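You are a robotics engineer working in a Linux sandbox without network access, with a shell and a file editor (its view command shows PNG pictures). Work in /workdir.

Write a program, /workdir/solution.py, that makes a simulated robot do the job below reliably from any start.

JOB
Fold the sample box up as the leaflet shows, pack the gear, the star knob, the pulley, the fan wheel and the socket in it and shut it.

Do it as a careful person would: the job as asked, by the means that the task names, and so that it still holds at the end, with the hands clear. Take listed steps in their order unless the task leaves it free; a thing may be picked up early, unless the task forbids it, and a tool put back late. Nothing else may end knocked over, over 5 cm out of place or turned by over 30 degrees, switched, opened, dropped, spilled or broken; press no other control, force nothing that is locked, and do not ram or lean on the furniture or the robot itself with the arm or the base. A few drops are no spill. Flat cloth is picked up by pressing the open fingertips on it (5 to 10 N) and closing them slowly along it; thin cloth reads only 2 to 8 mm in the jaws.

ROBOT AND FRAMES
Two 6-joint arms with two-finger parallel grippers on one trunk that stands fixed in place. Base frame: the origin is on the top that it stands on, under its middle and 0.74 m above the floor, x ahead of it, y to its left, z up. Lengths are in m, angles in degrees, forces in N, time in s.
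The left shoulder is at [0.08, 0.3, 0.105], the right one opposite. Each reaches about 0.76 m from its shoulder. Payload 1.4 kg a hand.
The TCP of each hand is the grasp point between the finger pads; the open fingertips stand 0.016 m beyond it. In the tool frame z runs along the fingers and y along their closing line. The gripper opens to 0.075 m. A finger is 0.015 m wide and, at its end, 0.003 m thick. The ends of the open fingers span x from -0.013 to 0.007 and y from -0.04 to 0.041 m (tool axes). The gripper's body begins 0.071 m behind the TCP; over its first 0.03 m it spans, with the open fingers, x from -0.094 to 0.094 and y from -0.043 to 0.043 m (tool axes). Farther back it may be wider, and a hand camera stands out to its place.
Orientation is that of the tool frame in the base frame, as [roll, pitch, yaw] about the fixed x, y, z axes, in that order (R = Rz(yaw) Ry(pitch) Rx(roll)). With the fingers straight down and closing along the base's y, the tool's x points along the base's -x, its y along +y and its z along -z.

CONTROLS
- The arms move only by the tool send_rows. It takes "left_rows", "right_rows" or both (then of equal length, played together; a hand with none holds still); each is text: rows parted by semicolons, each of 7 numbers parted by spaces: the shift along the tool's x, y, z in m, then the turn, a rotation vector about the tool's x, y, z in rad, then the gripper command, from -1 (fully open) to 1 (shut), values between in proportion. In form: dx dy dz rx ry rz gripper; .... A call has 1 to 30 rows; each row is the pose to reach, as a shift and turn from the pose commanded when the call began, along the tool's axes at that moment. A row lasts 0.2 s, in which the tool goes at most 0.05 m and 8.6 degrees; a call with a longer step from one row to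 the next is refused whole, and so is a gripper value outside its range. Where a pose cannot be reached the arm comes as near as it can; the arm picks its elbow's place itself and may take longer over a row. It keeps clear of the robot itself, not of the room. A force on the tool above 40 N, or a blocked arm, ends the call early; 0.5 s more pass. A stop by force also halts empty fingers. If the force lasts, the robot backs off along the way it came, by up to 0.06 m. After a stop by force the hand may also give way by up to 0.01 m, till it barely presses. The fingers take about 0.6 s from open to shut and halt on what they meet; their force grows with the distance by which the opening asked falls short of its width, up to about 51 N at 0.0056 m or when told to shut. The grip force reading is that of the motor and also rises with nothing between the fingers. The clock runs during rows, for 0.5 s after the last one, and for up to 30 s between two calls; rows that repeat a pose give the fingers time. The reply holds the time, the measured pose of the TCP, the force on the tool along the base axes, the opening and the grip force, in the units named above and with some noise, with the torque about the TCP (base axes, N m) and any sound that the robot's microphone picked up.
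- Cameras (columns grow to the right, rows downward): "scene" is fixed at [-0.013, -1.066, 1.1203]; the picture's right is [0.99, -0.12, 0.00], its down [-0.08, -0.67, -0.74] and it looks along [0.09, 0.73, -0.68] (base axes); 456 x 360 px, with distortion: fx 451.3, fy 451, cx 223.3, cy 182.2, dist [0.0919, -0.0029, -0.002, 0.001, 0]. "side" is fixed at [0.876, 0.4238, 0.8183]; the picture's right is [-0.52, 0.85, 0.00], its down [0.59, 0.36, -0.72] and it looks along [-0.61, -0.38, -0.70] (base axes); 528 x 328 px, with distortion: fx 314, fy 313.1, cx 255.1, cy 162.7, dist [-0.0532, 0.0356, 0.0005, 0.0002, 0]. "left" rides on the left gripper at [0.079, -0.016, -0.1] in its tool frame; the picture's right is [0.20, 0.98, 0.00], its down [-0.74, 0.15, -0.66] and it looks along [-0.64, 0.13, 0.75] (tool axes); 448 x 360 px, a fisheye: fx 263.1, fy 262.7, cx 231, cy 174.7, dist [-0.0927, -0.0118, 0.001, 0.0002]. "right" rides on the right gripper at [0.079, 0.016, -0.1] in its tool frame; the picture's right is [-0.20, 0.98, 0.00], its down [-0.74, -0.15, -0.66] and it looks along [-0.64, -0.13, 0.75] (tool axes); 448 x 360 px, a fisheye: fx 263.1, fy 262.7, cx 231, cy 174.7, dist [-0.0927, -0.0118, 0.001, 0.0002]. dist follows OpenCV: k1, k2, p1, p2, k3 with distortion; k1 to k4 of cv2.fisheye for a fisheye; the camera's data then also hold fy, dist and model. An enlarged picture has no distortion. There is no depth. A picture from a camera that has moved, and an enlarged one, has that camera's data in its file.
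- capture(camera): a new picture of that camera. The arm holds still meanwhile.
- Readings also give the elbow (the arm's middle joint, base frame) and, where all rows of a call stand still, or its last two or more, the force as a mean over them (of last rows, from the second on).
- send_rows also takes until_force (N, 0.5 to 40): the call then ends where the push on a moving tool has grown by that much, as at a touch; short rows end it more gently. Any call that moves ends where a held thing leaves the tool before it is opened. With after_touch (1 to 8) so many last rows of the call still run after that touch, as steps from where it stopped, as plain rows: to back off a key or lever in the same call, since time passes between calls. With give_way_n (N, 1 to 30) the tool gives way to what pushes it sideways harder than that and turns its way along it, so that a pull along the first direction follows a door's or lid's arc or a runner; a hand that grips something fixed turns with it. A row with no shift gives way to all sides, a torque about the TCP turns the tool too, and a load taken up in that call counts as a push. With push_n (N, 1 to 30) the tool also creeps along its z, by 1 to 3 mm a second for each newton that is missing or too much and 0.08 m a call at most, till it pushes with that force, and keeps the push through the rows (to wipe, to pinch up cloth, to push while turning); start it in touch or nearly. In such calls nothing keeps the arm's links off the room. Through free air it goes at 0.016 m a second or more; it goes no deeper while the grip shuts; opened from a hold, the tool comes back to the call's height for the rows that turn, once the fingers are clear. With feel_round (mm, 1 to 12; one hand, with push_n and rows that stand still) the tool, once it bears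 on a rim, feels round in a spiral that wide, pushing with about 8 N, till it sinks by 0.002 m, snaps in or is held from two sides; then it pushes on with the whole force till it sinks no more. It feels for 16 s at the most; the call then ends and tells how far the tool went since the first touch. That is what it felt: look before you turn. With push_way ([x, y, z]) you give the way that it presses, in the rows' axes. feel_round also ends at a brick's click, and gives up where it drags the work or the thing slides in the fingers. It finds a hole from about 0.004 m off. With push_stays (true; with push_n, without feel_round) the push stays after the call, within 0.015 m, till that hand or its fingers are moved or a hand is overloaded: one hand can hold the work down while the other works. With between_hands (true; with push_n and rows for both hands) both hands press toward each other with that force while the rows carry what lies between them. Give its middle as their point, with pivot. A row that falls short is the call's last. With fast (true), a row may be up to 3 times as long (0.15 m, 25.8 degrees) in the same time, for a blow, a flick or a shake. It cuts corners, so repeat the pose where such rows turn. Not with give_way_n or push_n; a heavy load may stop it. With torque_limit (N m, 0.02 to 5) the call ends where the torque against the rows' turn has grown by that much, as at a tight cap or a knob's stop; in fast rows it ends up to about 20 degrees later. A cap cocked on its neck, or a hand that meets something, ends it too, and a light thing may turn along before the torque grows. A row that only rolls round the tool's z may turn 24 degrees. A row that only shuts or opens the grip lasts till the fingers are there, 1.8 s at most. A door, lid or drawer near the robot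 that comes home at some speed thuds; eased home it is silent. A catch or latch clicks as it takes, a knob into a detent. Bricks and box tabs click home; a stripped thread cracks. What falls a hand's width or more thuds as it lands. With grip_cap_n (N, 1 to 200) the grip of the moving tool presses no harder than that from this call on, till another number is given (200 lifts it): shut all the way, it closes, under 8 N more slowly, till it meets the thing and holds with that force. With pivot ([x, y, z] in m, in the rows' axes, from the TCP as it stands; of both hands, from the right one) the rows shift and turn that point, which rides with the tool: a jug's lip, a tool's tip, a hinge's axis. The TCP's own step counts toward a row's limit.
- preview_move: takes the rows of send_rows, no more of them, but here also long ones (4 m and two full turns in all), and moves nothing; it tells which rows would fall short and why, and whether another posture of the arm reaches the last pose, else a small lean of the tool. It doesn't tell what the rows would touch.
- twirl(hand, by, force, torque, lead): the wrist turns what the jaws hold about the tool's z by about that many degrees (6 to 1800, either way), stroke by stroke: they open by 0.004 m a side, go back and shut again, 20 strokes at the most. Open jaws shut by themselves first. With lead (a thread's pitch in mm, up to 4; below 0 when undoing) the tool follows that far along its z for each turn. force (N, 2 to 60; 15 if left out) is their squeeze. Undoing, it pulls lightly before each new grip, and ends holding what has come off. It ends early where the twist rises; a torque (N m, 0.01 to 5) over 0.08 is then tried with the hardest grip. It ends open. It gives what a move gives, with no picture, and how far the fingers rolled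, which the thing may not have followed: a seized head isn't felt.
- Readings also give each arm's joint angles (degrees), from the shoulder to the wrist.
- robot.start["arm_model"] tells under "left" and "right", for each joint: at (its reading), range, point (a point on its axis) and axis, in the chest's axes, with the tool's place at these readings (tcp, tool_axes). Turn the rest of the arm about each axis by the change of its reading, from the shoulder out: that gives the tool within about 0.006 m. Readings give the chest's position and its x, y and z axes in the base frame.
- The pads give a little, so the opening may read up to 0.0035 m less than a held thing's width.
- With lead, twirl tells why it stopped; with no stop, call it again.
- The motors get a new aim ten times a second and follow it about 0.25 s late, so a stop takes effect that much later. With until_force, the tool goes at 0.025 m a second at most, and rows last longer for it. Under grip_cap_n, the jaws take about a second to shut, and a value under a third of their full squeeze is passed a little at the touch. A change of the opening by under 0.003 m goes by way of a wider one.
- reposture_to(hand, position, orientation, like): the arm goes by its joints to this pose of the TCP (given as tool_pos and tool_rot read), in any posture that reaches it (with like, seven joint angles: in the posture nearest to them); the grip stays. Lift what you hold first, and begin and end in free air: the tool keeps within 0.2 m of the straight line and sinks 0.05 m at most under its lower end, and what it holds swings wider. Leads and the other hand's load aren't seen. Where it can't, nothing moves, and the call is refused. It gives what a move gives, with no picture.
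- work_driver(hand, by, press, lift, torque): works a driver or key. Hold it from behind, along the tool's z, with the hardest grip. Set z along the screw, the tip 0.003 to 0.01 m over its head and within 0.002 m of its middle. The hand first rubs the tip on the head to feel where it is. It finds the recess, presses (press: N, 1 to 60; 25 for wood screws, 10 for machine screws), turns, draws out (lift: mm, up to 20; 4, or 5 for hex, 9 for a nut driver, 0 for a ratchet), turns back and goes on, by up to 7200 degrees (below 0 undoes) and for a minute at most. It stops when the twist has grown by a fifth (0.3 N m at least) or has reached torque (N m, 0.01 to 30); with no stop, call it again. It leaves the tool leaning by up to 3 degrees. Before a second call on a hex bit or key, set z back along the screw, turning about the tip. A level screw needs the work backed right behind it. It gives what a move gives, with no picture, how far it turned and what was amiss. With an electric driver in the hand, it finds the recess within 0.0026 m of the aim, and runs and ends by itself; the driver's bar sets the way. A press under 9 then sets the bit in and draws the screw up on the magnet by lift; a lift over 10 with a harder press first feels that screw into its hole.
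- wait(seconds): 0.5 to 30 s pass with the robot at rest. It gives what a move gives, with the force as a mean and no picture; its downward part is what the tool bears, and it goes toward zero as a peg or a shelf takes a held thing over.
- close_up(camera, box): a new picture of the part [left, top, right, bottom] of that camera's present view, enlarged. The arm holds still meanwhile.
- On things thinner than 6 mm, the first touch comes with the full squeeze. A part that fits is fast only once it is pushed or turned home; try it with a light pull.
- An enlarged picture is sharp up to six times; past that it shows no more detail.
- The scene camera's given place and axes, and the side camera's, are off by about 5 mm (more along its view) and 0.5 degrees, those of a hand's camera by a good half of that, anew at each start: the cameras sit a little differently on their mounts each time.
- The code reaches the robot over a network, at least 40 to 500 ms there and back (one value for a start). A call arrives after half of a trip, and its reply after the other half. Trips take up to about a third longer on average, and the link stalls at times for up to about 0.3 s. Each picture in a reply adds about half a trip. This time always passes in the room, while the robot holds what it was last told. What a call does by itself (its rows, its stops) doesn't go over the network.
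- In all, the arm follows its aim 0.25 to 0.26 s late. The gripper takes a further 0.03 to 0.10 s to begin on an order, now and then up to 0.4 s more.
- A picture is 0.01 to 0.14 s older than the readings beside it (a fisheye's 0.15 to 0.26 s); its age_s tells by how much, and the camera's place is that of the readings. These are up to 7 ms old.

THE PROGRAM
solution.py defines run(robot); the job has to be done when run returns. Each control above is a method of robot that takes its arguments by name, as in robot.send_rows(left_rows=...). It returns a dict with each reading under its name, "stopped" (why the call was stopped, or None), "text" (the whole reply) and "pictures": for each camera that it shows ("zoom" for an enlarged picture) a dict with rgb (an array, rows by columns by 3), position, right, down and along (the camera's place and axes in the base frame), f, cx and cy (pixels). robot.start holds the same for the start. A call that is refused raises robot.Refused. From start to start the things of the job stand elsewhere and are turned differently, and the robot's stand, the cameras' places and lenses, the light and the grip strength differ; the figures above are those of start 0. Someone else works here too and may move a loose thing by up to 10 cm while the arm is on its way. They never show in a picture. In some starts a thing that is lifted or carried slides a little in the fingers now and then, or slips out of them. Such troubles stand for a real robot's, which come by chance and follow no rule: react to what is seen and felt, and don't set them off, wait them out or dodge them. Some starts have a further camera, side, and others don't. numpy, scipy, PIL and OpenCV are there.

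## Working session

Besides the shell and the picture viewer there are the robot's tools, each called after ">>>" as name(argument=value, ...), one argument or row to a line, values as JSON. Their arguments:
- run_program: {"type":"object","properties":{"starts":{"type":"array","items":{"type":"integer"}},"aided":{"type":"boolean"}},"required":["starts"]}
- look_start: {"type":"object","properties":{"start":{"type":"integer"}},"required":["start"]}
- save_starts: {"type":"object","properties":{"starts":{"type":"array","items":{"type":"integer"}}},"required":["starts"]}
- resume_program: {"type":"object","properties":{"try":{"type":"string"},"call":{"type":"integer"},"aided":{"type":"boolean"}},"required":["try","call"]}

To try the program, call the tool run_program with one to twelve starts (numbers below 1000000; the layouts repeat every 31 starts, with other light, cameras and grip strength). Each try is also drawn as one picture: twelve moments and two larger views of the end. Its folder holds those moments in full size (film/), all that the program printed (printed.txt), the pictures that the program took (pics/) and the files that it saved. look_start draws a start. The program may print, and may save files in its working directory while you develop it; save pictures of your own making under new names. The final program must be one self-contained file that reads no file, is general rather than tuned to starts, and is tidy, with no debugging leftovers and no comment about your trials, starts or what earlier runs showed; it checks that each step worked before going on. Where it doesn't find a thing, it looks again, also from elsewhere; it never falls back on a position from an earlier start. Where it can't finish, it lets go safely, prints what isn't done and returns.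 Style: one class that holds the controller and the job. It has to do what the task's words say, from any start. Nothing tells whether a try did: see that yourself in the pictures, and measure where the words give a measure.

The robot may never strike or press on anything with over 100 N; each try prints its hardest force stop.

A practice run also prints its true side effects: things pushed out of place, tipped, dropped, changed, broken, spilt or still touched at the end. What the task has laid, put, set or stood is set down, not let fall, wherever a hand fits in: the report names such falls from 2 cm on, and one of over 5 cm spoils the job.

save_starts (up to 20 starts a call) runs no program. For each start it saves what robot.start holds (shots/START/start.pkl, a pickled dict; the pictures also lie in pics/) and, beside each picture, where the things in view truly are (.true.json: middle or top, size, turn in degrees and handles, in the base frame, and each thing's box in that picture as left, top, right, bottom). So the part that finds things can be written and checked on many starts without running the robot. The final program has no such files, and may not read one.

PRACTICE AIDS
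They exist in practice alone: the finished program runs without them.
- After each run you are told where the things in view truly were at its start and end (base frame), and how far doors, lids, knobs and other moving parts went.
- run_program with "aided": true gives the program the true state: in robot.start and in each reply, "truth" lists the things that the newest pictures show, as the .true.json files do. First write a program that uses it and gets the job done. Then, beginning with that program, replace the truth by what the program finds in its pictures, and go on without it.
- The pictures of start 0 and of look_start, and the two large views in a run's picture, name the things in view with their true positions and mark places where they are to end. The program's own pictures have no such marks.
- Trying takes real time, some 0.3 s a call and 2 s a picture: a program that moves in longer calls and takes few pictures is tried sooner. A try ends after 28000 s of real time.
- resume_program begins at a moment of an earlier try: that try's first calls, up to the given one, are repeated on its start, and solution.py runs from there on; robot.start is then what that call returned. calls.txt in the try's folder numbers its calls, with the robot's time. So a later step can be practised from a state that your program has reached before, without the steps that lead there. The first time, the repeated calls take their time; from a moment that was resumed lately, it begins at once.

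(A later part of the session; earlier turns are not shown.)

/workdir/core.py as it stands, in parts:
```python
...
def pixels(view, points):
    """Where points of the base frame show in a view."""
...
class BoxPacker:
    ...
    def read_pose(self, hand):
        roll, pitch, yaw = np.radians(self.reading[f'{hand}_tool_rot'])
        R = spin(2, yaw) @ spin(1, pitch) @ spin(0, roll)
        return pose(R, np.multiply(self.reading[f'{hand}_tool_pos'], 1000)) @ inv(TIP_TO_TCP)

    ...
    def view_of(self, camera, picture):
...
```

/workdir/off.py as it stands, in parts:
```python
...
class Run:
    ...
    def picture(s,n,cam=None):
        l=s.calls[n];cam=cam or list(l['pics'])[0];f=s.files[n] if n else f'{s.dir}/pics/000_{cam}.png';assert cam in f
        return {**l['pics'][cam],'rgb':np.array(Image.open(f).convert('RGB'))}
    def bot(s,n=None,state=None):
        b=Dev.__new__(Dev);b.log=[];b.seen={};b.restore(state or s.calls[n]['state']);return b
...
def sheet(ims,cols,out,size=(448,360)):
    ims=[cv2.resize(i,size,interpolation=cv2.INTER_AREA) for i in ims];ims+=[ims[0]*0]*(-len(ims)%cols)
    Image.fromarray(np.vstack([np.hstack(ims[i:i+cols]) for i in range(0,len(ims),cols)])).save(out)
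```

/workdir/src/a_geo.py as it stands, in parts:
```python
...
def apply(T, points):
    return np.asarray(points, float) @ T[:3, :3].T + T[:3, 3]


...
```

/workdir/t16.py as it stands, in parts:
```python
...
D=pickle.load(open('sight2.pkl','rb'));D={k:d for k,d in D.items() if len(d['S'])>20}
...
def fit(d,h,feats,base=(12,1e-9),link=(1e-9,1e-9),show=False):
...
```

```bash
cd /workdir; cat src/f_pack.py src/g_job.py; cat devbot.py
```

```text
    # ------------------------------------------------------------ packing

    def support(self, point):
        """The height of what lies under a point."""
        if np.abs(apply(inv(self.box), point)[:2]).max() < 80:
            return CARD
        return BOARD_HEIGHT * (cv2.pointPolygonTest(self.board, tuple(map(float, point[:2])), True) > 0)

    def spot_part(self, name, views, middle, radius):
        """Notes where a part is, if it shows within a radius."""
        part, clear = find_part(views, name, middle, radius, max(1.5, radius / 90))
        if clear > (0.15 if name == 'gear' else 0.3):
            middle = np.r_[part.place[:2], self.support(part.place)]
            self.parts[name] = find_part(views, name, middle, 20, 1.5)[0]
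            return True
        return False

    def seek_part(self, name):
        """Looks for a part where it was last seen, then on the board and all over the table, from ever more places."""
        last, board = self.parts[name].place, np.r_[self.board.mean(0), BOARD_HEIGHT]
        for middle in (last, board, self.box[:3, 3], (board + self.box[:3, 3]) / 2):
            if self.spot_part(name, [self.look_at(middle)], middle, 160):
                return
        for hand in HANDS:
            self.park(hand)
        if not self.spot_part(name, [self.shoot(camera) for camera in self.fixed], np.array([250, 150, 0]), 400):
            raise Trouble(f'the {name} was not found')

    def packed(self, name):
        x, y, _ = apply(inv(self.box), self.parts[name].place)
        return abs(x) < 56 and -41 < y < 46

    def pack(self, name):
        """Takes a part from where it lies and sets it down at its spot in the box."""
        def lying():
            part = self.parts[name]
            return apply(inv(self.box), part.place), part.yaw - bearing(self.box[:, 0])

        def over(point, turn, lean, height, width):
            return Way(tool(point + (2.5 + 6 * sin(lean) + height) * Z, leaning(turn + 180, lean), heading(turn)), width)

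        (place, yaw), spot = lying(), np.array([*SPOTS[name], CARD])
        turns = yaw + np.arange(0, 360, 90 if name == 'socket' else 20)
        scene, leans = [self.obstacles([name])], (0, 12, 24, 36)
        picks = self.rate([Option(abs(lean - 12) / 80, hand, [over(place, turn, lean, h, 66) for h in (58, 0)], (turn, lean))
                           for hand, turn, lean in product(HANDS, turns, leans)], scene)
        puts = self.rate([Option(0, hand, [over(spot, turn, lean, h, 48) for h in (58, 0)], (turn, lean))
                          for hand, turn, lean in product(HANDS, range(0, 360, 15), leans)], scene)
        pairs = []
        for pick, put in product(picks, puts):
            swing, tilt = np.abs((np.subtract(pick.option.choice, put.option.choice) + 180) % 360 - 180)
            if pick.option.hand == put.option.hand and tilt < 15:
                pairs.append((min(pick.merit, put.merit + 0.4) + put.merit / 4 - swing / 900 - tilt / 30, pick.option, put.option))
        if not pairs:
            raise Trouble('no posture was found for the arm')
        merit, pick, put = max(pairs, key=lambda pair: pair[0])
        yield Plan(merit, pick, None, {})
        hand, (turn, lean), planned = pick.hand, pick.choice, self.parts[name].place
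        if not self.spot_part(name, [self.shoot(hand)], planned, 30) or np.linalg.norm(self.parts[name].place - planned) > 15:
            self.seek_part(name)
            raise Trouble(f'the {name} has been moved')
        place, now = lying()
        turn += ((now - yaw + 90) % 180 - 90) * (name == 'socket')
        self.follow(hand, [over(place, turn, lean, height, 66) for height in (35, 6, 0)], speed=12)
        self.grip(hand, 0, CARRY_GRIP, dwell=4)
        self.note('picked', hand)
        self.load = name
        self.follow(hand, [over(place, turn, lean, 58, 0)], dwell=0)
        self.check_load(hand)
        self.clear_away(OTHER[hand], put)
        self.approach(hand, put.ways[0]._replace(width=0))
        self.check_load(hand)
        self.follow(hand, [over(spot, *put.choice, height + 20 * abs(sin(lean - put.choice[1])), 0) for height in (8, 0.5)], speed=10)
        self.parts[name], self.load, width = Part(apply(self.box, spot), 0), None, self.width(hand) + 11
        self.note('put', hand)
        self.grip(hand, width, CARRY_GRIP)
        self.follow(hand, [over(spot, *put.choice, height, width) for height in (20, 65)])
        if not self.spot_part(name, [self.shoot(hand)], self.parts[name].place, 30):
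            self.seek_part(name)

    def check_load(self, hand):
        if self.width(hand) < 20:
            raise Trouble(f'the {self.load} is not in the hand')

    # ------------------------------------------------------------ the job

    def inside(self, box):
        """How far the box's middle is from the table's edge."""
        return self.edge - self.outward @ box[:3, 3]

    def askew(self, box):
        """How far the box's front is from facing the table's edge."""
        return abs(bearing(-self.outward @ box[:3, :3] @ spin(2, np.pi / 2)))

    def edge_stations(self, inside):
        """Poses with the box's front toward the table's edge, those that both arms reach best first."""
        along = cross(Z, self.outward)
        middle = self.outward * (self.edge - inside) + along * (along @ WORK_MIDDLE)
        return [flat_pose(*(middle + along * shift)[:2], bearing(along)) for shift in sorted(range(-180, 181, 30), key=abs)]

    def table_stations(self, yaws):
        """Poses with the tray on the table."""
        shifts = sorted(product(range(-60, 61, 30), range(-90, 31, 30)), key=np.linalg.norm)
        stations = [flat_pose(*(WORK_MIDDLE[:2] + (10, -15) + shift), yaw) for shift, yaw in product(shifts, yaws)]
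        return [box for box in stations if self.inside(box) > 68]

    def board_gap(self, goal):
        """How near the card comes to the board on its way to a pose."""
        poses = panel_poses({**self.folds, 'floor': 0.0})
        dots = np.vstack([apply(poses[name], DOTS[name][::3]) for name in PANELS])
        points = np.vstack([apply(blend(self.box, goal, t), dots[dots[:, 2] < 35]) for t in (0.25, 0.5, 0.75, 1)])[:, :2]
        outward = unit(self.board + np.roll(self.board, 1, 0) - 2 * self.board.mean(0))
        return (points @ outward.T - (self.board * outward).sum(1)).max(1).min()

    def rehearse(self, station, tasks):
        """The least merit of the plans that would bring the box to a station and do the tasks there."""
        trial, merit = copy(self), 1.0
        trial.folds, trial.holder = dict(self.folds), None
        try:
            if station is not self.box:
                merit = min(self.board_gap(station) / 15, next(trial.slide(station)).merit + 0.2)
                trial.box, trial.folds['floor'], trial.parts = station, 0.0, self.parts_with_box_at(station)
            for task in tasks:
                while merit > 0 and not task.done(trial):
                    plan = next(task.step(trial))
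                    merit = min(merit, plan.merit + 0.3)
                    trial.folds.update(plan.result)
                    if not plan.result:
                        break
        except Trouble:
            return 0
        return merit

    def parts_with_box_at(self, box):
        return {name: part._replace(place=apply(box @ inv(self.box), part.place)) if self.packed(name) else part
                for name, part in self.parts.items()}

    def best_station(self, stations, tasks):
        best, best_merit = None, 0
        for rank, station in enumerate(stations):
            if best_merit > 0.6 - rank / 25:
                break
            merit = self.rehearse(station, tasks)
            self.note(f'station {station[:2, 3]} {bearing(station[:, 0]):.0f} merit {merit:.2f}')
            if merit > best_merit:
                best, best_merit = station, merit
        if best is None:
            raise Trouble('no place was found to work at')
        return best

    def perform(self, step):
        """Does one step and looks at what came of it, also when it is cut short."""
        plan = next(step)
        self.take_up(plan)
        try:
            next(step, None)
            self.folds.update(plan.result)
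        except Trouble:
            self.back_off()
            raise
        finally:
            self.look(*(name for name in plan.result if name not in self.locked))

    def work_through(self, tasks, stations=lambda: [], suits=lambda: True):
        """Does tasks in turn, each till it is seen to be done, first moving the box to where they can be done."""
        settled = False
        for k, task in enumerate(tasks):
            for attempt in range(7):
                if task.done(self):
                    break
                self.whim = 0.06 * max(0, attempt - 1)
                try:
                    if not (settled and suits()) and stations():
                        station = self.best_station(([self.box] if suits() else []) + stations(), tasks[k:])
                        if station is not self.box:
                            self.perform(self.slide(station))
                        settled = True
                    if suits():
                        self.perform(task.step(self))
                except Trouble as trouble:
                    print(f'{task.what}: {trouble}')
                    settled = False
                    self.back_off()
            if not task.done(self):
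                raise Trouble(f'could not {task.what}')
            self.mark(task.what)

    def stages(self):
        """The job in the leaflet's order: tasks, the stations to do them at, and whether the box's pose suits them."""
        def lift(name):
            return Task(f'lift the {name}', lambda job: job.prise(name), lambda job: job.folds[name] >= LIFTED)

        def fold(name, top, seconds, least):
            return Task(f'fold the {name}', lambda job: job.stand_up(name, top, seconds), lambda job: job.folds[name] >= least)

        def ear(name):
            return Task(f'fold the {name}', lambda job: job.fold_ear(name), lambda job: job.folds[name] >= 72)

        def pack(name):
            return Task(f'pack the {name}', lambda job: job.pack(name), lambda job: job.packed(name))

        def at_edge(inside, leeway):
            return abs(self.inside(self.box) - inside) < leeway and self.askew(self.box) < leeway

        def on_table():
            return self.folds['floor'] < 5 and self.inside(self.box) > 55

        near, far = sorted(('left side', 'right side'), key=lambda name: np.linalg.norm(apply(self.box, PANELS[name].hinge)))
        wings = ('left lid wing', 'right lid wing')
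        front = Task('fold the front wall', BoxPacker.fold_front, lambda job: job.folds['inner wall'] > 80)
        back = Task('fold the back wall', BoxPacker.fold_back, lambda job: job.folds['back wall'] > 25)
        shut = Task('shut the lid', BoxPacker.shut_lid, lambda job: job.folds['back wall'] + job.folds['lid'] > 175)
        return [([fold(far, 140, 8, 74)],),
                ([fold(near, 140, 8, 74)], lambda: self.edge_stations(101)),
                ([ear('right front ear'), ear('left front ear'), front], lambda: self.edge_stations(101), lambda: at_edge(101, 7)),
                ([ear('left back ear'), ear('right back ear'), back] + [lift(name) for name in (*wings, 'lid flap')]
                 + [fold(name, 162, 3, 84) for name in wings] + [fold('lid flap', 102, 1, 42)],
                 lambda: self.edge_stations(12), lambda: self.folds['floor'] > 25 or at_edge(15, 20)),
                ([pack(name) for name in SPOTS], lambda: self.table_stations((0, 40, 80)), on_table),
                ([shut], lambda: self.table_stations((0, -15, 15)), on_table)]

    def do_job(self):
        try:
            self.survey()
            for stage in self.stages():
                self.work_through(*stage)
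        except Trouble as trouble:
            print(f'Not finished: {trouble}.')
        self.back_off()
        for hand in HANDS:
            self.park(hand)


def run(robot):
    BoxPacker(robot).do_job()
import os
os.environ.setdefault('OMP_NUM_THREADS','1');os.environ.setdefault('OPENBLAS_NUM_THREADS','1')
import sys,pickle,time,json,traceback
sys.path.insert(0,'/workdir')
from core import *
import core
cv2.setNumThreads(1)
np.set_printoptions(formatter={'float_kind':lambda v:'%.0f'%v if abs(v)>=20 else '%.1f'%v},linewidth=200)
def short(n): return ''.join(w[0] for w in n.split())
def slim(r): return {k:v for k,v in r.items() if k not in('pictures','truth','text','arm_model')}
def true_box(T,folds):
    "box pose (or None) and the folds that the truth T (dict by name) tells"
    T={k[11:]:t for k,t in T.items() if k.startswith('sample box')}
    ang={k:t['now'] for k,t in T.items() if 'now' in t}
    if '' not in T: return None,ang
    f={**folds,**ang};tilt=T['']['tilt'] if T['']['tilt']>2 and f['back wall']>10 and T['']['centre'][2]>.005 else 0.
    P=panel_poses({**f,'floor':tilt});A=[apply(P['floor'],(0,0,1.5))[:2]];B=[T['']['centre'][:2]];y0=T['']['yaw'];ang['floor']=tilt
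    if tilt>20 and f['lid']<5: ang['back wall']=tilt;ang['lid']=0.
    for k in('left side','right side','front wall','back wall'):
        if k in T: A.append(apply(P['floor'],PANELS[k].hinge)[:2]);B.append(T[k]['pivot'][:2])
    A=np.array(A);B=np.array(B)*1e3
    x=least_squares(lambda x:np.r_[((A@spin(2,np.radians(x[2]))[:2,:2].T+x[:2]-B)/.3).ravel(),(x[2]-y0)/.3],[*B[0],y0]).x
    if T['']['tilt']>1 and not tilt: ang['TILT']=T['']['tilt']
    return flat_pose(*x),ang
def errs(box,folds,tb,ang,least=3):
    o=''
    if tb is not None: D=inv(tb)@box;o='box %s %.1f '%(D[:2,3],bearing(D[:,0]))
    return o+' '.join('%s%+d'%(short(k),folds[k]-v) for k,v in ang.items() if k in folds and abs(folds[k]-v)>least)
class Stop(Exception): pass
class Dev(BoxPacker):
    cheat=False;notepics=True;until=None;tmax=1e9
    def __init__(s,robot,prev=None,n=None):
        s.n=0;s.log=[];s.looks=[];s.truth={};s.fresh={};s.seen={};s.t0=time.time();s.c0=time.process_time()
        if prev:
            s.robot=robot;L=pickle.load(open(f'/workdir/runs/{prev}/log.pkl','rb'));s.restore([l for l in L['calls'] if l['n']==n][0]['state']);s.n=n
            for h in HANDS:
                q=inverse(h,s.aim[h].pose);T=forward(h,inverse(h,s.commanded[h])+s.offsets[h])
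                if apart(forward(h,q+give(h,q,s.aim[h].force)),T)[0]>2: s.aim[h]=Way(T,s.reading[h+'_width']*1e3);print('aim reset',h)
        else:
            BoxPacker.__init__(s,robot);s.seen={t['name']:t for t in robot.start.get('truth') or []}
            s.log.append(dict(n=0,control='start',r=slim(robot.start),truth=robot.start.get('truth'),pics={c:{k:v for k,v in p.items() if k!='rgb'} for c,p in robot.start['pictures'].items()}))
    def state(s):
        d={k:v for k,v in s.__dict__.items() if k not in('robot','log','looks','t0','c0','lenses','reading','fresh','seen','cheat','notepics','until','tmax')}
        return pickle.dumps(d|dict(reading=slim(s.reading),lenses={c:{**p,'rgb':p['rgb'].shape} for c,p in s.lenses.items()}))
    def restore(s,state):
        s.__dict__.update(pickle.loads(state));s.lenses={c:{**p,'rgb':np.broadcast_to(np.uint8(0),p['rgb'])} for c,p in s.lenses.items()}
    def snap(s):
        if s.log: s.log[-1]['state']=s.state()
    def call(s,control,**a):
        if s.log and 'state' not in s.log[-1]: s.snap()
        if s.reading['time']>s.tmax: raise Stop
        r=BoxPacker.call(s,control,**a);s.n+=1
        s.fresh={t['name']:t for t in r.get('truth') or []}
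        if control in('capture','close_up'): s.seen.update(s.fresh)
        s.log.append(dict(n=s.n,control=control,camera=a.get('camera'),r=slim(s.reading),truth=r.get('truth') if control in('capture','close_up') else None,pics={c:{k:v for k,v in p.items() if k!='rgb'} for c,p in (r.get('pictures') or {}).items()}))
        if control in('send_rows','wait'):
            for t in r['text'].split('\n'):
                if not t.startswith(('left_','right_','time','chest','left joints','right joints','stops so far')) and t.strip(): print('  >>',s.n,t[:160])
        return r
    def save(s): s.snap();pickle.dump(dict(calls=s.log,looks=s.looks),open('log.pkl','wb'));print('end n %d t %.0f real %.0f cpu %.0f'%(s.n,s.reading['time'],time.time()-s.t0,time.process_time()-s.c0))
    def mark(s,t):
        s.snap();print('== MARK',s.n,t,'t=%.0f cpu=%.0f'%(s.reading['time'],time.process_time()-s.c0))
        if t==s.until: raise Stop
    def changes(s,T):
        tb,ang=true_box(T,{**s.folds,**s.truth});ch={k:v for k,v in ang.items() if abs(v-s.truth.get(k,0))>1.5};s.truth.update(ch);o=''
        if tb is not None and s.box is not None:
            D=inv(s.box)@tb
            if apart(D,np.eye(4))[0]>2.5 or apart(D,np.eye(4))[1]>1.5: o='moved %s %.0f '%(D[:2,3],bearing(D[:,0]))
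        return tb,ang,o+' '.join('%s=%d'%(short(k),v) for k,v in sorted(ch.items()))
    def look(s,*a,**k):
        rec=dict(n=s.n,state=s.state(),a=a,k=k);s.looks.append(rec);s.seen={};before=s.box;c=time.process_time();fail=None
        try:
            if s.cheat: s.share=s.understand(s.box_views(),a)
            else: BoxPacker.look(s,*a,**k)
        except Trouble as e: fail=e
        now,s.box=s.box,before;tb,ang,o=s.changes(s.seen);s.box=now;rec.update(last=s.n,box=tb,folds=ang)
        print(s.n,'look',o,'| err',errs(s.box,s.folds,tb,ang),'share %.2f cpu %.1f'%(getattr(s,'share',0),time.process_time()-c))
        if s.cheat:
            if tb is not None: s.box=tb
            s.folds.update({k:v for k,v in ang.items() if k in PANELS})
        if fail: raise fail
    def understand(s,*a,**k):
        s.share=BoxPacker.understand(s,*a,**k);return s.share
    def survey(s):
        BoxPacker.survey(s);tb,ang,_=s.changes(s.seen);T=s.seen
        print('survey',errs(s.box,s.folds,tb,ang),'edge %.0f %.0f'%(bearing(s.outward),s.edge),'at',s.box[:2,3],'%.0f'%bearing(s.box[:,0]),s.fixed)
        print('  offsets',*(np.degrees(s.offsets[h]) for h in HANDS))
        if 'sample board' in T: print('  board',s.board.mean(0)-np.array(T['sample board']['centre'][:2])*1e3,s.part_errs())
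        s.mark('survey')
    def part_errs(s,names=None):
        return ' '.join('%s %s'%(short(k),p.place[:2]-np.array(s.seen[k]['centre'][:2])*1e3)+(' yaw %.0f'%((p.yaw-s.seen[k]['yaw']+90)%180-90) if k=='socket' else '') for k,p in s.parts.items() if k in s.seen and (not names or k in names))
    def spot_part(s,name,views,middle,radius):
        r=BoxPacker.spot_part(s,name,views,middle,radius);t=s.seen.get(name)
        print(s.n,'spot',name,r,s.part_errs([name]),t and ('in box %s z %s tilt %s'%(apply(inv(s.box),np.array(t['centre'])*1e3)[:2],t['foot_top_z'],t['tilt'])));return r
    def note(s,txt,hand=None,pic=True):
        o=''
        if hand:
            T=s.tip(hand);o='%s at %s lag %s F %s w %.1f '%(hand[0],T[:3,3],s.aimed(hand).pose[:3,3]-T[:3,3],np.array(s.reading[hand+'_ft_force'])@s.box[:3,:3],s.width(hand))
            if pic and s.notepics:
                c=s.fixed[-1];p=s.lenses[c];size=np.array(p['rgb'].shape[1::-1]);uv=pixels(View(p,s.mounts[c],*[None]*4),s.corners())
                half=size/2*np.clip(((np.ptp(uv,axis=0)+14)/size).max(),1/6,1);mid=np.clip((uv.min(0)+uv.max(0))/2,half,size-half)
                s.call('close_up',camera=c,box=[int(round(n)) for n in(*mid-half,*mid+half)]);o+=s.changes(s.fresh)[2]
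        print(s.n,txt,o)
    def take_up(s,plan):
        w,h=plan.work,plan.hold
        print('  plan %s m%.2f: %s %s'%(' '.join(map(short,plan.result)),plan.merit,w.hand[0],w.choice),'| %s %s %s'%(h.hand[0],h.choice,h.ways[1].pose[:2,3]) if h else '')
        BoxPacker.take_up(s,plan)
    def go(s,first=0):
        try:
            if s.box is None: s.survey()
            for stage in s.stages()[first:]: s.work_through(*stage)
            print('DONE');s.back_off()
            for h in HANDS: s.park(h)
        except Stop: print('stopped')
        except Trouble as e: print('TROUBLE',e)
        except Exception: traceback.print_exc(file=sys.stdout)
        finally: s.save()
def why(s,options,scenes,n=6):
    out=[]
    for o in options:
        q=inverse(o.hand,s.box@np.array([w.pose for w in o.ways]))
        sc=[s.comfort(o.hand,q[k:k+1],o.ways[k].width,scenes[min(k,len(scenes)-1)])[0][0] for k in range(len(q))];k=int(np.argmin(sc))
        b=ball_centres(o.hand,q[k]);low=b[:,2]-RADII
        out.append((min(sc),o.hand,o.choice,'way',k,np.degrees(q[k]).round(),'post %.0f low %.0f hand %.0f'%((np.hypot(b[:,0],b[:,1])-RADII-np.where(low<120,55,30)).min(),low.min(),hand_gap((s.box@o.ways[k].pose)[None],o.ways[k].width,scenes[min(k,len(scenes)-1)])[0]),np.round(sc,1)))
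    for x in sorted(out,key=lambda x:-x[0])[:n]: print('     ',*x[1:])
```

```bash
cd /workdir; cat off.py mock.py t11.py t17.py
```

```text
"offline access to a logged run"
from devbot import *
import glob
from PIL import Image
class Run:
    def __init__(s,name):
        s.dir=f'/workdir/runs/{name}';L=pickle.load(open(s.dir+'/log.pkl','rb'));s.calls={l['n']:l for l in L['calls']};s.looks=L['looks']
        fs=sorted((f for f in glob.glob(s.dir+'/pics/*.png') if '/000_' not in f),key=lambda f:int(os.path.basename(f).split('_')[0]));ns=[n for n,l in s.calls.items() if n and l['pics']];s.files=dict(zip(ns[::-1],fs[::-1]))
    def picture(s,n,cam=None):
        l=s.calls[n];cam=cam or list(l['pics'])[0];f=s.files[n] if n else f'{s.dir}/pics/000_{cam}.png';assert cam in f
        return {**l['pics'][cam],'rgb':np.array(Image.open(f).convert('RGB'))}
    def bot(s,n=None,state=None):
        b=Dev.__new__(Dev);b.log=[];b.seen={};b.restore(state or s.calls[n]['state']);return b
    def view(s,b,n):
        l=s.calls[n];b.reading=l['r'];return b.view_of(l['camera'],s.picture(n))
    def shots(s,a,z): return [n for n in range(a+1,z+1) if s.calls[n]['control'] in('capture','close_up')]
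    def truth(s,a,z):
        T={}
        for n in s.shots(a,z): T.update({t['name']:t for t in s.calls[n]['truth'] or []})
        return T
def draw(view,poses,scale=2,reach=4,img=None):
    im=cv2.resize(view.picture['rgb'] if img is None else img,None,fx=scale,fy=scale,interpolation=cv2.INTER_CUBIC)
    dark=cv2.resize(np.uint8(view.range<np.inf),None,fx=scale,fy=scale,interpolation=cv2.INTER_NEAREST)>0;im[dark]=im[dark]*.7+(0,0,40)
    e=visible_edges(view,poses);m,c=find_edges(view,e,reach)
    for p,k,o,d in zip(pixels(view,e.points),c,e.outer,m):
        cv2.circle(im,tuple(int(x) for x in (p+.5)*scale-.5),1,((0,255,0) if o else (0,255,255)) if k>.5 and abs(d)<2.2 else (255,0,0) if o else (255,0,255),-1)
    return im
def sheet(ims,cols,out,size=(448,360)):
    ims=[cv2.resize(i,size,interpolation=cv2.INTER_AREA) for i in ims];ims+=[ims[0]*0]*(-len(ims)%cols)
    Image.fromarray(np.vstack([np.hstack(ims[i:i+cols]) for i in range(0,len(ims),cols)])).save(out)
from devbot import *
from scipy.spatial.transform import Rotation as Ro
class Refused(Exception): pass
class Mock:
    Refused=Refused
    def __init__(s,start):
        s.start=pickle.load(open(f'/workdir/shots/{start}/start.pkl','rb'));s.r={k:v for k,v in s.start.items() if k.startswith(('left','right','time'))};s.r.update(stopped=None,text='',heard='click',left_grasp_force=10,right_grasp_force=10);s.calls=0
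    def send_rows(s,**a):
        s.calls+=1
        for h in HANDS:
            if h+'_rows' not in a: continue
            T0=pose(Ro.from_euler('xyz',s.r[h+'_tool_rot'],degrees=True).as_matrix(),s.r[h+'_tool_pos']);P=np.eye(4);rows=[np.array(r.split(),float) for r in a[h+'_rows'].split(';')];assert len(rows)<=30
            for r in rows:
                T=nudge(r[:6]);d,w=apart(P,T);P=T
                if d>.05 or w>8.6: raise Refused(f'step {d} {w}')
            T=T0@T;s.r[h+'_tool_pos']=list(T[:3,3]);s.r[h+'_tool_rot']=list(Ro.from_matrix(T[:3,:3]).as_euler('xyz',degrees=True))
            cap=s.__dict__[h]=a.get('grip_cap_n',s.__dict__.get(h,200))
            s.r[h+'_width']=(1-r[6])*.0375 if r[6]<1 else {11:.068,13:.068,25:.002,CARRY_GRIP:.038}.get(cap,0)
        s.r['time']+=.2*len(rows)+.8;return dict(s.r)
    def wait(s,seconds): s.r['time']+=seconds;return dict(s.r)
class MockDev(Dev):
    pics=0
    def look(s,*a,**k): MockDev.pics+=3
    def note(s,txt,hand=None):
        if txt.startswith('station'): print('   ',txt)
    def snap(s): pass
    def save(s): print('end t %.0f calls %d pics %d cpu %.0f'%(s.robot.r['time'],s.robot.calls,MockDev.pics,time.process_time()-s.c0))
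    def shoot(s,*a): MockDev.pics+=1
    def spot_part(s,*a): return True
def truth0(start):
    tr={}
    for c in('scene','side','left','right'):
        f=f'/workdir/shots/{start}/pics/000_{c}.true.json'
        if os.path.exists(f): tr.update({t['name']:t for t in json.load(open(f))['things']})
    return tr
def setup(b,start):
    tr=truth0(start);b.box=true_box(tr,b.folds)[0]
    b.outward,b.edge={23:(heading(0),379.),30:(heading(0),475.)}.get(start,(heading(-45),325.))
    b.parts={k:Part(np.r_[np.array(t['centre'][:2])*1e3,8],t['yaw']) for k,t in tr.items() if k in SPOTS}
    t=tr.get('sample board') or dict(centre=np.mean([tr[k]['centre'] for k in SPOTS if k!='socket']+[tr['socket']['centre']]*2,0),yaw=tr['gear']['yaw']);b.board=np.float32(apply(flat_pose(*np.array(t['centre'][:2])*1e3,t['yaw']),[(85,125,0),(-85,125,0),(-85,-125,0),(85,-125,0)])[:,:2])
if __name__=='__main__':
    for st in map(int,sys.argv[1:]):
        m=Mock(st);b=MockDev(m);setup(b,st);print('START',st,b.box[:2,3],'%.0f'%bearing(b.box[:,0]));MockDev.pics=0;b.go()
from off import *
out={}
for d in sorted(glob.glob('runs/050_*')):
    R=Run(d[5:]);b=R.bot(1);T=R.truth(0,max(R.calls));tb=true_box(T,b.folds)[0];S=[]
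    last={h:inverse(h,b.read_pose(h)) for h in HANDS}
    for n in R.shots(0,max(R.calls)):
        cam=R.calls[n]['camera']
        if cam not in HANDS: continue
        v=R.view(b,n)
        g=likely_poses([v], b.folds, tb[:3, 3], 64, bearing(tb[:, 0]) + np.arange(-9, 10, 3))
        fits=[fit_camera(v,x) for x in g[:2]+[tb]];bl,info,cnt=max(fits,key=lambda f:f[2])
        q=inverse(cam,camera_pose(v.picture)@inv(b.mounts[cam]));b.reading=R.calls[n-1]['r'];q0=inverse(cam,b.read_pose(cam))
        if cnt>40: S.append(dict(n=n,hand=cam,q=q,blank=inv(v.pose)@bl,info=info,cnt=cnt,prev=last[cam],settle=q-q0,age=v.picture['age_s'],jr=R.calls[n]['r'][cam+'_joint angles']))
        last[cam]=q
    out[d[5:]]=dict(S=S,mounts=b.mounts,box=tb)
    print(d,len(S),'settle deg',np.degrees(np.abs([s['settle'] for s in S]).max(0)).round(2).tolist(),'age',S[0]['age'])
pickle.dump(out,open('sight2.pkl','wb'))
from t16 import *
for d in D.values():
    for s in d['S']: s['q']=s['q']-s['settle']
d=D['050_start33'];fit(d,'left',['comp'],(12,.01),show=2)
d=D['050_start49'];fit(d,'left',['comp'],(12,.01),show=2)
```

```bash
cd /workdir; cat t16.py; echo ------; cat t13.py; echo -----; cat t15.py; ls runs | tail -15; cat solution.py; python3 -c "
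import pickle
s=pickle.load(open('shots/1/start.pkl','rb'))
print(s.keys()); print(s['arm_model'])"
```

```text
from t12 import grav
from off import *
np.set_printoptions(formatter={'float_kind':lambda v:'%5.2f'%v},linewidth=220)
D=pickle.load(open('sight2.pkl','rb'));D={k:d for k,d in D.items() if len(d['S'])>20}
q0=np.radians([.3,24.7,75,80,90,0])
FEAT=dict(comp=(lambda s:s['tau'],[.002]*3+[.02]*3),play=(lambda s:np.tanh(s['tau']/.05),[.01]*6),
  dirn=(lambda s:np.tanh((s['q']-s['prev'])/.03),[.01]*6),gain=(lambda s:s['q']-q0,[.02]*6),sin=(lambda s:np.sin(s['q'])-np.sin(q0),[.02]*6),cos=(lambda s:np.cos(s['q'])-np.cos(q0),[.02]*6))
def fk(h,q,links):
    "forward with a small error transform after each link"
    L=link_poses(h,q);T=pose(p=FOOT[h])@nudge(links[0])@pose(p=-FOOT[h])
    for k in range(3): T=T@L[k]@nudge(links[k+1])@inv(L[k])
    return T@L[3]
def fit(d,h,feats,base=(12,1e-9),link=(1e-9,1e-9),show=False):
    S=[s for s in d['S'] if s['hand']==h];nf=len(feats)
    for s in S:
        s['tau']=grav(h,s['q']);s['W']=np.linalg.cholesky(inv(4*inv(s['info']+np.diag(np.repeat([1e-3,10],3)))+np.diag(np.repeat([.3,.001],3)**2))).T
    doubt=np.r_[[.02]*3+[.04]*3,[.3,.3,.2],np.repeat([2.5,.005],3),np.repeat(base,3),np.tile(np.repeat(link,3),3),np.concatenate([FEAT[f][1] for f in feats]+[[]])]
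    F=[np.array([FEAT[f][0](s) for f in feats]).reshape(-1,6) for s in S]
    def f(z,raw=False):
        x=z*doubt;box=d['box']@flat_pose(*x[6:9]);m=d['mounts'][h]@nudge(x[9:15]);links=x[15:39].reshape(4,6);c=x[39:].reshape(-1,6);r=[z]
        for s,Fs in zip(S,F):
            M=inv(fk(h,s['q']+x[:6]+(c*Fs).sum(0),links)@m@s['blank'])@box;v=np.r_[M[:3,3],to_rotvec(M[:3,:3])];r.append(v*np.repeat([1,57],3) if raw else s['W']@v)
        return np.concatenate(r)
    r=least_squares(f,np.zeros(len(doubt)),max_nfev=5);r=least_squares(f,r.x,max_nfev=8,loss='soft_l1',f_scale=2.5);x=r.x*doubt;res=f(r.x,True)[len(doubt):].reshape(-1,6)
    if show:
        u=np.repeat([1,57.3],3);print('  ',h,'off',np.degrees(x[:6]),'mount',x[9:15]*u,'base',x[15:21]*u,'home',(fk(h,q0+x[:6],x[15:39].reshape(4,6))@TIP_TO_TCP-forward(h,q0)@TIP_TO_TCP)[:3,3])
        for k,n in enumerate(feats): print('       ',n,np.degrees(x[39+6*k:45+6*k]))
        if link[0]>.1: print(x[21:39].reshape(3,6)*u)
        if show>1:
            for s,v,w in zip(S,res,r.fun[len(doubt):].reshape(-1,6)): print(s['n'],'%3d'%s['cnt'],'q',np.degrees(s['q']).astype(int),'res',v,'chi %.1f'%np.linalg.norm(w),'sd %.1f'%np.sqrt(np.trace(inv(s['info'])[:3,:3])))
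        print('        rms',np.median(abs(res),0)*1.48)
    return 2*r.cost+np.linalg.slogdet(r.jac.T@r.jac)[1]
if __name__=='__main__':
  for a in [([],),([],(12,.01)),(['comp'],),(['play'],),(['dirn'],),(['gain'],),(['sin','cos'],),([],(12,.01),(2,.005)),(['comp','dirn'],),(['comp','dirn','play'],),(['comp','dirn'],(12,.01))]:
    r=np.array([fit(d,h,*a) for d in D.values() for h in HANDS]);print(a,r.round(),r.sum().round())
  for d in D.values():
    for h in HANDS: fit(d,h,['comp','dirn'],(12,.01),show=True)
------
from t12 import *
def prep(d):
    for s in d['S']:
        s['tau']=grav(s['hand'],s['q']);s['W']=np.linalg.cholesky(inv(4*inv(s['info']+np.diag(np.repeat([1e-3,10],3)))+np.diag(np.repeat([.4,.002],3)**2))).T
FEAT=dict(off=(lambda s:np.ones(6),[.02]*3+[.035]*3),comp=(lambda s:s['tau'],[.002]*3+[.02]*3),play=(lambda s:np.tanh(s['tau']/.05),[.01]*6),
  dirn=(lambda s:np.sign(s['q']-s['prev']),[.01]*6),gain=(lambda s:s['q']-np.radians([55,10,90,70,90,0]),[.02]*6),sin=(lambda s:np.sin(s['q']),[.02]*6),cos=(lambda s:np.cos(s['q']),[.02]*6),
  sin2=(lambda s:np.sin(2*s['q']),[.02]*6),cos2=(lambda s:np.cos(2*s['q']),[.02]*6))
def fit2(d,feats,extra=(),show=False,first=12):
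    S=d['S'][:first];nf=len(feats)
    doubt=np.r_[np.concatenate([FEAT[f][1]*2 for f in feats]),[.5,.5,.3],np.repeat([2.5,.005],3),np.repeat([2.5,.005],3),np.tile(np.repeat([12*("base" in extra),.01*("tilt" in extra)],3),2)+1e-9,np.tile(np.repeat([3,.02],3),2)*('tool' in extra)+1e-9,[.02*('scale' in extra)+1e-9]]
    F=[np.array([FEAT[f][0](s) for f in feats]) for s in S]
    def f(z):
        x=z*doubt;c=x[:12*nf].reshape(nf,2,6);y=x[12*nf:];box=d['box']@flat_pose(*y[:3]);r=[z]
        m={h:nudge(t)@d['mounts'][h]@nudge(v) for h,v,t in zip(HANDS,y[3:15].reshape(2,6),y[27:39].reshape(2,6))};base={h:pose(p=FOOT[h])@nudge(v)@pose(p=-FOOT[h]) for h,v in zip(HANDS,y[15:27].reshape(2,6))}
        for s,Fs in zip(S,F):
            h=s['hand'];q=s['q']-.5*s['settle']+(c[:,HANDS.index(h)]*Fs).sum(0);bl=s['blank'].copy();bl[:3,3]*=1+y[39]
            M=inv(base[h]@forward(h,q)@m[h]@bl)@box;r.append(s['W']@np.r_[M[:3,3],to_rotvec(M[:3,:3])])
        return np.concatenate(r)
    r=least_squares(f,np.zeros(len(doubt)),max_nfev=6);x=r.x*doubt
    ev=(r.fun**2).sum()+np.linalg.slogdet(r.jac.T@r.jac)[1]
    if show:
        for k,f in enumerate(feats): print('   ',f,np.degrees(x[12*k:12*k+12]))
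        y=x[12*nf:];print('    box',y[:3],'mount',y[3:15]*np.tile(np.repeat([1,57],3),2))
        if extra: print('    base',y[15:27]*np.tile(np.repeat([1,57],3),2))
        for k,h in enumerate(HANDS):
            q0=np.radians([.3,24.7,75,80,90,0]);s0=dict(q=q0,prev=q0,tau=grav(h,q0));c=x[:12*nf].reshape(nf,2,6)[:,k]
            T=pose(p=FOOT[h])@nudge(y[15:27].reshape(2,6)[k])@pose(p=-FOOT[h])@forward(h,q0+(c*np.array([FEAT[f][0](s0) for f in feats])).sum(0))@TIP_TO_TCP
            print('    home error',h,(T-forward(h,q0)@TIP_TO_TCP)[:3,3],end='')
        print()
    return (r.fun[len(doubt):]**2).sum()/len(S),ev
for d in D.values(): prep(d)
if __name__=='__main__':
  for feats,extra in [(['off'],()),(['off','comp'],()),(['off','play'],()),(['off','dirn'],()),(['off','gain'],()),(['off','sin','cos'],()),(['off'],('base',)),(['off'],('tool',)),(['off'],('scale',))]:
    r=np.array([fit2(d,feats,extra) for d in D.values()]);print(feats,extra,r[:,0],'evidence',r[:,1].round(),r[:,1].sum().round())
-----
from t13 import *
for n in ('049_start33','049_start53','049_start31'):
    R=Run(n);b=R.bot(1)
    for k in (0,2,4,6,8,10,13,15):
        b.reading=R.calls[k]['r'];o=''
        for h in HANDS:
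            j=np.radians(np.delete(b.reading[h+'_joint angles'],2));T=b.read_pose(h);o+='%s %s  '%(np.degrees(inverse(h,T)-j),(forward(h,j)-T)[:3,3])
        print(n,k,o)
046_start1
047_start1
048_start1
049_start31
049_start33
049_start34
049_start38
049_start49
049_start53
049_start54
049_start61
050_start33
050_start34
050_start49
050_start53
import sys;sys.path.insert(0,'/workdir')
from devbot import *
def run(robot):
    b=Dev(robot);b.box=true_box(b.seen,b.folds)[0];rng=np.random.default_rng(int(b.box[0,3]))
    try:
        for hand in HANDS:
            b.park(OTHER[hand]);k=0
            while k<26:
                target=apply(b.box,(rng.uniform(-40,40),rng.uniform(-90,120),0))
                goal=b.viewpoint(hand,target,rng.uniform(-.1,1.),rng.uniform(-.9,.9),rng.uniform(-110,110),rng.uniform(230,340));q=inverse(hand,goal)
                if goal[2,3]>60 and b.comfort(hand,q[None],OPEN,b.obstacles())[0]>0.4 and b.route(hand,q,OPEN):
                    b.travel(hand,goal,OPEN);b.call('wait',seconds=1.);b.shoot(hand);k+=1
        b.park('right');b.shoot('scene');b.shoot('side') if 'side' in b.fixed else 0
    finally: b.save()
dict_keys(['stopped', 'text', 'time', 'left_tool_pos', 'left_tool_rot', 'left_ft_force', 'left_moment', 'left_width', 'left_grasp_force', 'left_joint angles', 'left_elbow', 'right_tool_pos', 'right_tool_rot', 'right_ft_force', 'right_moment', 'right_width', 'right_grasp_force', 'right_joint angles', 'right_elbow', 'chest position', 'chest axes', 'pictures', 'arm_model'])
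{'left': {'at': [0.23, 25.01, 0.0, 72.13, 82.75, 89.84, 0.38], 'range': [[-148.0, 173.0], [-88.0, 118.0], [0.0, 0.0], [2.0, 175.0], [-88.0, 88.0], [2.0, 178.0], [-118.0, 118.0]], 'point': [[0.06, 0.3, -0.0409], [0.08, 0.2999, 0.0], [0.08, 0.2999, 0.0], [0.1916, 0.2994, 0.2393], [0.4422, 0.2984, 0.2684], [0.4818, 0.2983, 0.1945], [0.4424, 0.2983, 0.1591]], 'axis': [[0.0, 0.0, -1.0], [0.0041, 1.0, 0.0], [0.0, 0.0, 0.0], [0.0041, 1.0, 0.0], [0.0041, 1.0, 0.0], [1.0, -0.0041, 0.002], [-0.002, 0.0028, 1.0]], 'slides': [False, False, False, False, False, False, False], 'tcp': [0.3986, 0.2979, 0.028], 'tool_axes': [[-1.0, -0.0025, -0.002], [-0.0025, 1.0, -0.0028], [0.002, -0.0028, -1.0]]}, 'right': {'at': [0.24, 24.93, 0.0, 72.79, 82.32, 89.88, 0.43], 'range': [[-148.0, 173.0], [-88.0, 118.0], [0.0, 0.0], [2.0, 175.0], [-88.0, 88.0], [2.0, 178.0], [-118.0, 118.0]], 'point': [[0.06, -0.3, -0.0409], [0.08, -0.2999, 0.0], [0.08, -0.2999, 0.0], [0.1913, -0.2994, 0.2394], [0.4421, -0.2984, 0.266], [0.4816, -0.2983, 0.1919], [0.442, -0.2983, 0.1567]], 'axis': [[0.0, 0.0, 1.0], [-0.0041, 1.0, 0.0], [0.0, 0.0, 0.0], [-0.0041, 1.0, 0.0], [-0.0041, 1.0, 0.0], [-1.0, -0.0041, 0.0007], [-0.0007, 0.0021, -1.0]], 'slides': [False, False, False, False, False, False, False], 'tcp': [0.398, -0.2979, 0.0257], 'tool_axes': [[-1.0, 0.0033, 0.0007], [0.0033, 1.0, 0.0021], [-0.0007, 0.0021, -1.0]]}}
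```

```bash
cd /workdir; sed -n 1,25p t12.py; cat > t18.py <<'E'
from t16 import *
for d in D.values():
    for s in d['S']: s['q']=s['q']-s['settle']
for a in [([],(12,.01)),(['comp'],(12,1e-9)),(['comp'],(12,.01))]:
  print(a)
  for d in D.values():
    for h in HANDS: print(round(fit(d,h,*a,show=True)))
E
time python3 t18.py
```

```text
from off import *
D=pickle.load(open('sight.pkl','rb'))
np.set_printoptions(formatter={'float_kind':lambda v:'%5.1f'%v},linewidth=220)
MASS=np.array([1.5,1.0,.8,.9]);COM=np.array([(130,0,0),(130,0,55),(50,0,10),(-30,0,-120)],float)
def grav(h,q):
    def U(q):
        L=link_poses(h,q);return sum(m*9.81*apply(L[i],c)[2]/1e3 for i,(m,c) in enumerate(zip(MASS,COM)))
    return np.array([-(U(q+1e-4*e)-U(q))/1e-4 for e in np.eye(6)])
def fit(d,lag=0.5,comp=np.zeros(6),back=np.zeros(6),fix=False,show=False,first=99,mp=2.):
    S=d['S'][:first]
    for s in S:
        if 'tau' not in s: s['tau']=grav(s['hand'],s['q']);s['W']=np.linalg.cholesky(inv(4*inv(s['info']+np.diag(np.repeat([1e-3,10],3)))+np.diag(np.repeat([.4,.002],3)**2))).T
    e=[.02]*3+[.035]*3;doubt=np.r_[e,e,[.5,.5,.3] if fix else [20,20,3],np.repeat([mp,.005],3),np.repeat([mp,.005],3)]
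    def un(x): return dict(zip(HANDS,x[:12].reshape(2,6))),d['box']@flat_pose(*x[12:15]),{h:d['mounts'][h]@nudge(v) for h,v in zip(HANDS,x[15:].reshape(2,6))}
    def f(z,raw=False):
        o,box,m=un(z*doubt);r=[z]
        for s in S:
            h=s['hand'];q=s['q']-lag*s['settle']+o[h]+comp*s['tau']+back*np.tanh(s['tau']/.05)
            M=inv(forward(h,q)@m[h]@s['blank'])@box;v=np.r_[M[:3,3],to_rotvec(M[:3,:3])];r.append(v*np.repeat([1,57],3) if raw else s['W']@v)
        return np.concatenate(r)
    r=least_squares(f,np.zeros(len(doubt)));x=r.x*doubt
    if show:
        print('  off',np.degrees(x[:12]),'box',x[12:15],'mount',x[15:]*np.tile(np.repeat([1,57],3),2),'mis',np.linalg.norm(r.fun[len(doubt):].reshape(-1,6),axis=1)[:10])
    return r.fun
if __name__=='__main__':
([], (12, 0.01))
   left off [-0.20  0.93 -0.30 -6.50 -0.11  1.40] mount [-0.74 -3.27 -2.64 -0.20  0.01  0.02] base [-26.53  2.03  5.10  0.49 -0.45  0.05] home [ 1.46  1.03  0.24]
        rms [ 1.27  2.06  2.28  0.31  0.40  0.45]
711
   right off [-0.10  0.23  0.11  1.55 -0.85 -3.94] mount [ 2.39  0.70 -2.92 -0.32  0.04 -0.13] base [ 6.35  1.96 -5.39 -0.09 -1.06 -0.02] home [-2.71  0.89  0.32]
        rms [ 0.56  1.26  0.42  0.13  0.29  0.17]
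300
   left off [-0.12  0.57 -0.55 -0.72 -0.95 -3.48] mount [ 4.56 -0.01 -0.57 -0.22 -0.04 -0.11] base [-3.11 -0.65 -3.83  0.30 -1.00  0.03] home [ 0.10 -0.48  0.46]
        rms [ 1.31  1.39  1.35  0.21  0.44  0.23]
348
   right off [ 0.17 -0.00  0.45 -3.89  1.13  1.24] mount [ 3.62 -3.44  1.97  0.05 -0.00 -0.10] base [-13.25 -0.09  1.75 -0.43 -0.84  0.04] home [-0.38 -0.09  2.82]
        rms [ 0.75  1.12  0.68  0.24  0.34  0.23]
296
(['comp'], (12, 1e-09))
   left off [-0.45 -0.06 -1.43 -6.36  0.03  1.06] mount [-1.23 -3.73 -1.33  0.03  0.01  0.04] base [-26.56 -0.25  5.47  0.00  0.00  0.00] home [ 5.88  1.79  8.48]
        comp [-0.00  0.11  0.20  0.41  1.12 -2.82]
        rms [ 1.44  1.30  1.63  0.35  0.46  0.38]
683
   right off [-0.48 -1.54 -0.99  1.38 -0.43 -4.62] mount [ 2.46  0.25 -1.76 -0.22  0.03 -0.14] base [ 3.68  5.64 -3.78 -0.00 -0.00  0.00] home [ 1.13  0.51  9.38]
        comp [ 0.00  0.11  0.24  0.54  0.44 -0.33]
        rms [ 0.72  1.78  0.73  0.23  0.31  0.21]
409
   left off [-0.58 -0.13 -0.62 -0.95 -0.77 -4.15] mount [ 3.60 -0.21 -0.81 -0.21  0.07  0.01] base [-5.06 -2.63 -2.14 -0.00  0.00 -0.00] home [ 1.38  1.76  0.23]
        comp [ 0.00  0.08  0.05  0.31 -0.01  0.71]
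        rms [ 1.51  1.76  0.99  0.34  0.73  0.30]
435
   right off [-0.10 -0.93 -0.83 -4.30  1.40  0.62] mount [ 4.21 -3.60  1.88  0.16 -0.05 -0.17] base [-15.24  3.17  3.98  0.00  0.00 -0.00] home [ 5.83 -0.93 10.34]
        comp [ 0.00  0.11  0.27  0.39  0.60 -0.04]
        rms [ 0.68  0.86  1.36  0.12  0.57  0.28]
371
(['comp'], (12, 0.01))
   left off [-0.17  0.30 -1.49 -6.31 -0.03  1.42] mount [-0.57 -3.82 -1.05  0.03 -0.04 -0.03] base [-25.30  0.50  5.08  0.06 -0.62  0.04] home [ 5.94  0.37 10.24]
        comp [-0.00  0.10  0.20  0.39  1.40 -1.93]
        rms [ 1.36  1.31  1.81  0.31  0.38  0.36]
666
   right off [-0.17 -0.74  0.68  1.44 -0.87 -4.06] mount [ 2.05  0.38 -2.30 -0.26  0.06 -0.10] base [ 7.08  3.87 -5.42 -0.01 -0.98 -0.04] home [-3.92  2.03  2.94]
        comp [-0.00  0.07 -0.04  0.42  0.47  0.46]
        rms [ 0.53  1.58  0.64  0.11  0.22  0.18]
285
   left off [-0.22  0.03  0.03 -0.90 -0.95 -3.61] mount [ 4.33  0.08 -0.81 -0.20 -0.01 -0.08] base [-3.06 -1.96 -3.54  0.26 -0.94  0.05] home [-1.34 -0.88  1.11]
        comp [-0.00  0.06 -0.05  0.31  0.15  0.66]
        rms [ 1.04  1.34  1.27  0.21  0.34  0.23]
333
   right off [ 0.11 -0.93  1.01 -3.82  1.13  1.16] mount [ 3.52 -2.38  0.96  0.08  0.03 -0.07] base [-12.48  2.07 -0.21 -0.46 -0.74  0.03] home [-2.13  1.61  3.44]
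        comp [ 0.00  0.06 -0.05  0.20  0.05  1.53]
        rms [ 0.62  0.90  0.65  0.15  0.16  0.26]
266
real	0m18.508s
user	0m18.433s
sys	0m0.040s
```

```bash
cd /workdir; cat > t19.py <<'E'
from off import *
ims=[]
for name in ('049_start33','049_start53','049_start31','049_start61'):
  R=Run(name);b=R.bot(1)
  for h in HANDS:
    p=R.picture(0,h);b.reading=R.calls[0]['r'];v=b.view_of(h,p);T=b.read_pose(h)
    im=cv2.resize(p['rgb'],None,fx=4,fy=4,interpolation=cv2.INTER_CUBIC)
    for s in (1,-1):
        for x,y,z in((6,0,0),(-6,0,0),(6,3,0),(-6,3,0),(7,0,-30),(7,6.5,-30)):
            u=pixels(v,apply(T,(x,s*(37.5+y),z)));cv2.circle(im,tuple(int(k) for k in (u+.5)*4-.5),2,(255,0,0),-1)
    ims.append(im[4*130:4*300,4*100:4*370])
sheet(ims[:4],2,'v/a.png',(1080*3//4,680*3//4))
E
python3 t19.py
```

```text
(no output)
```

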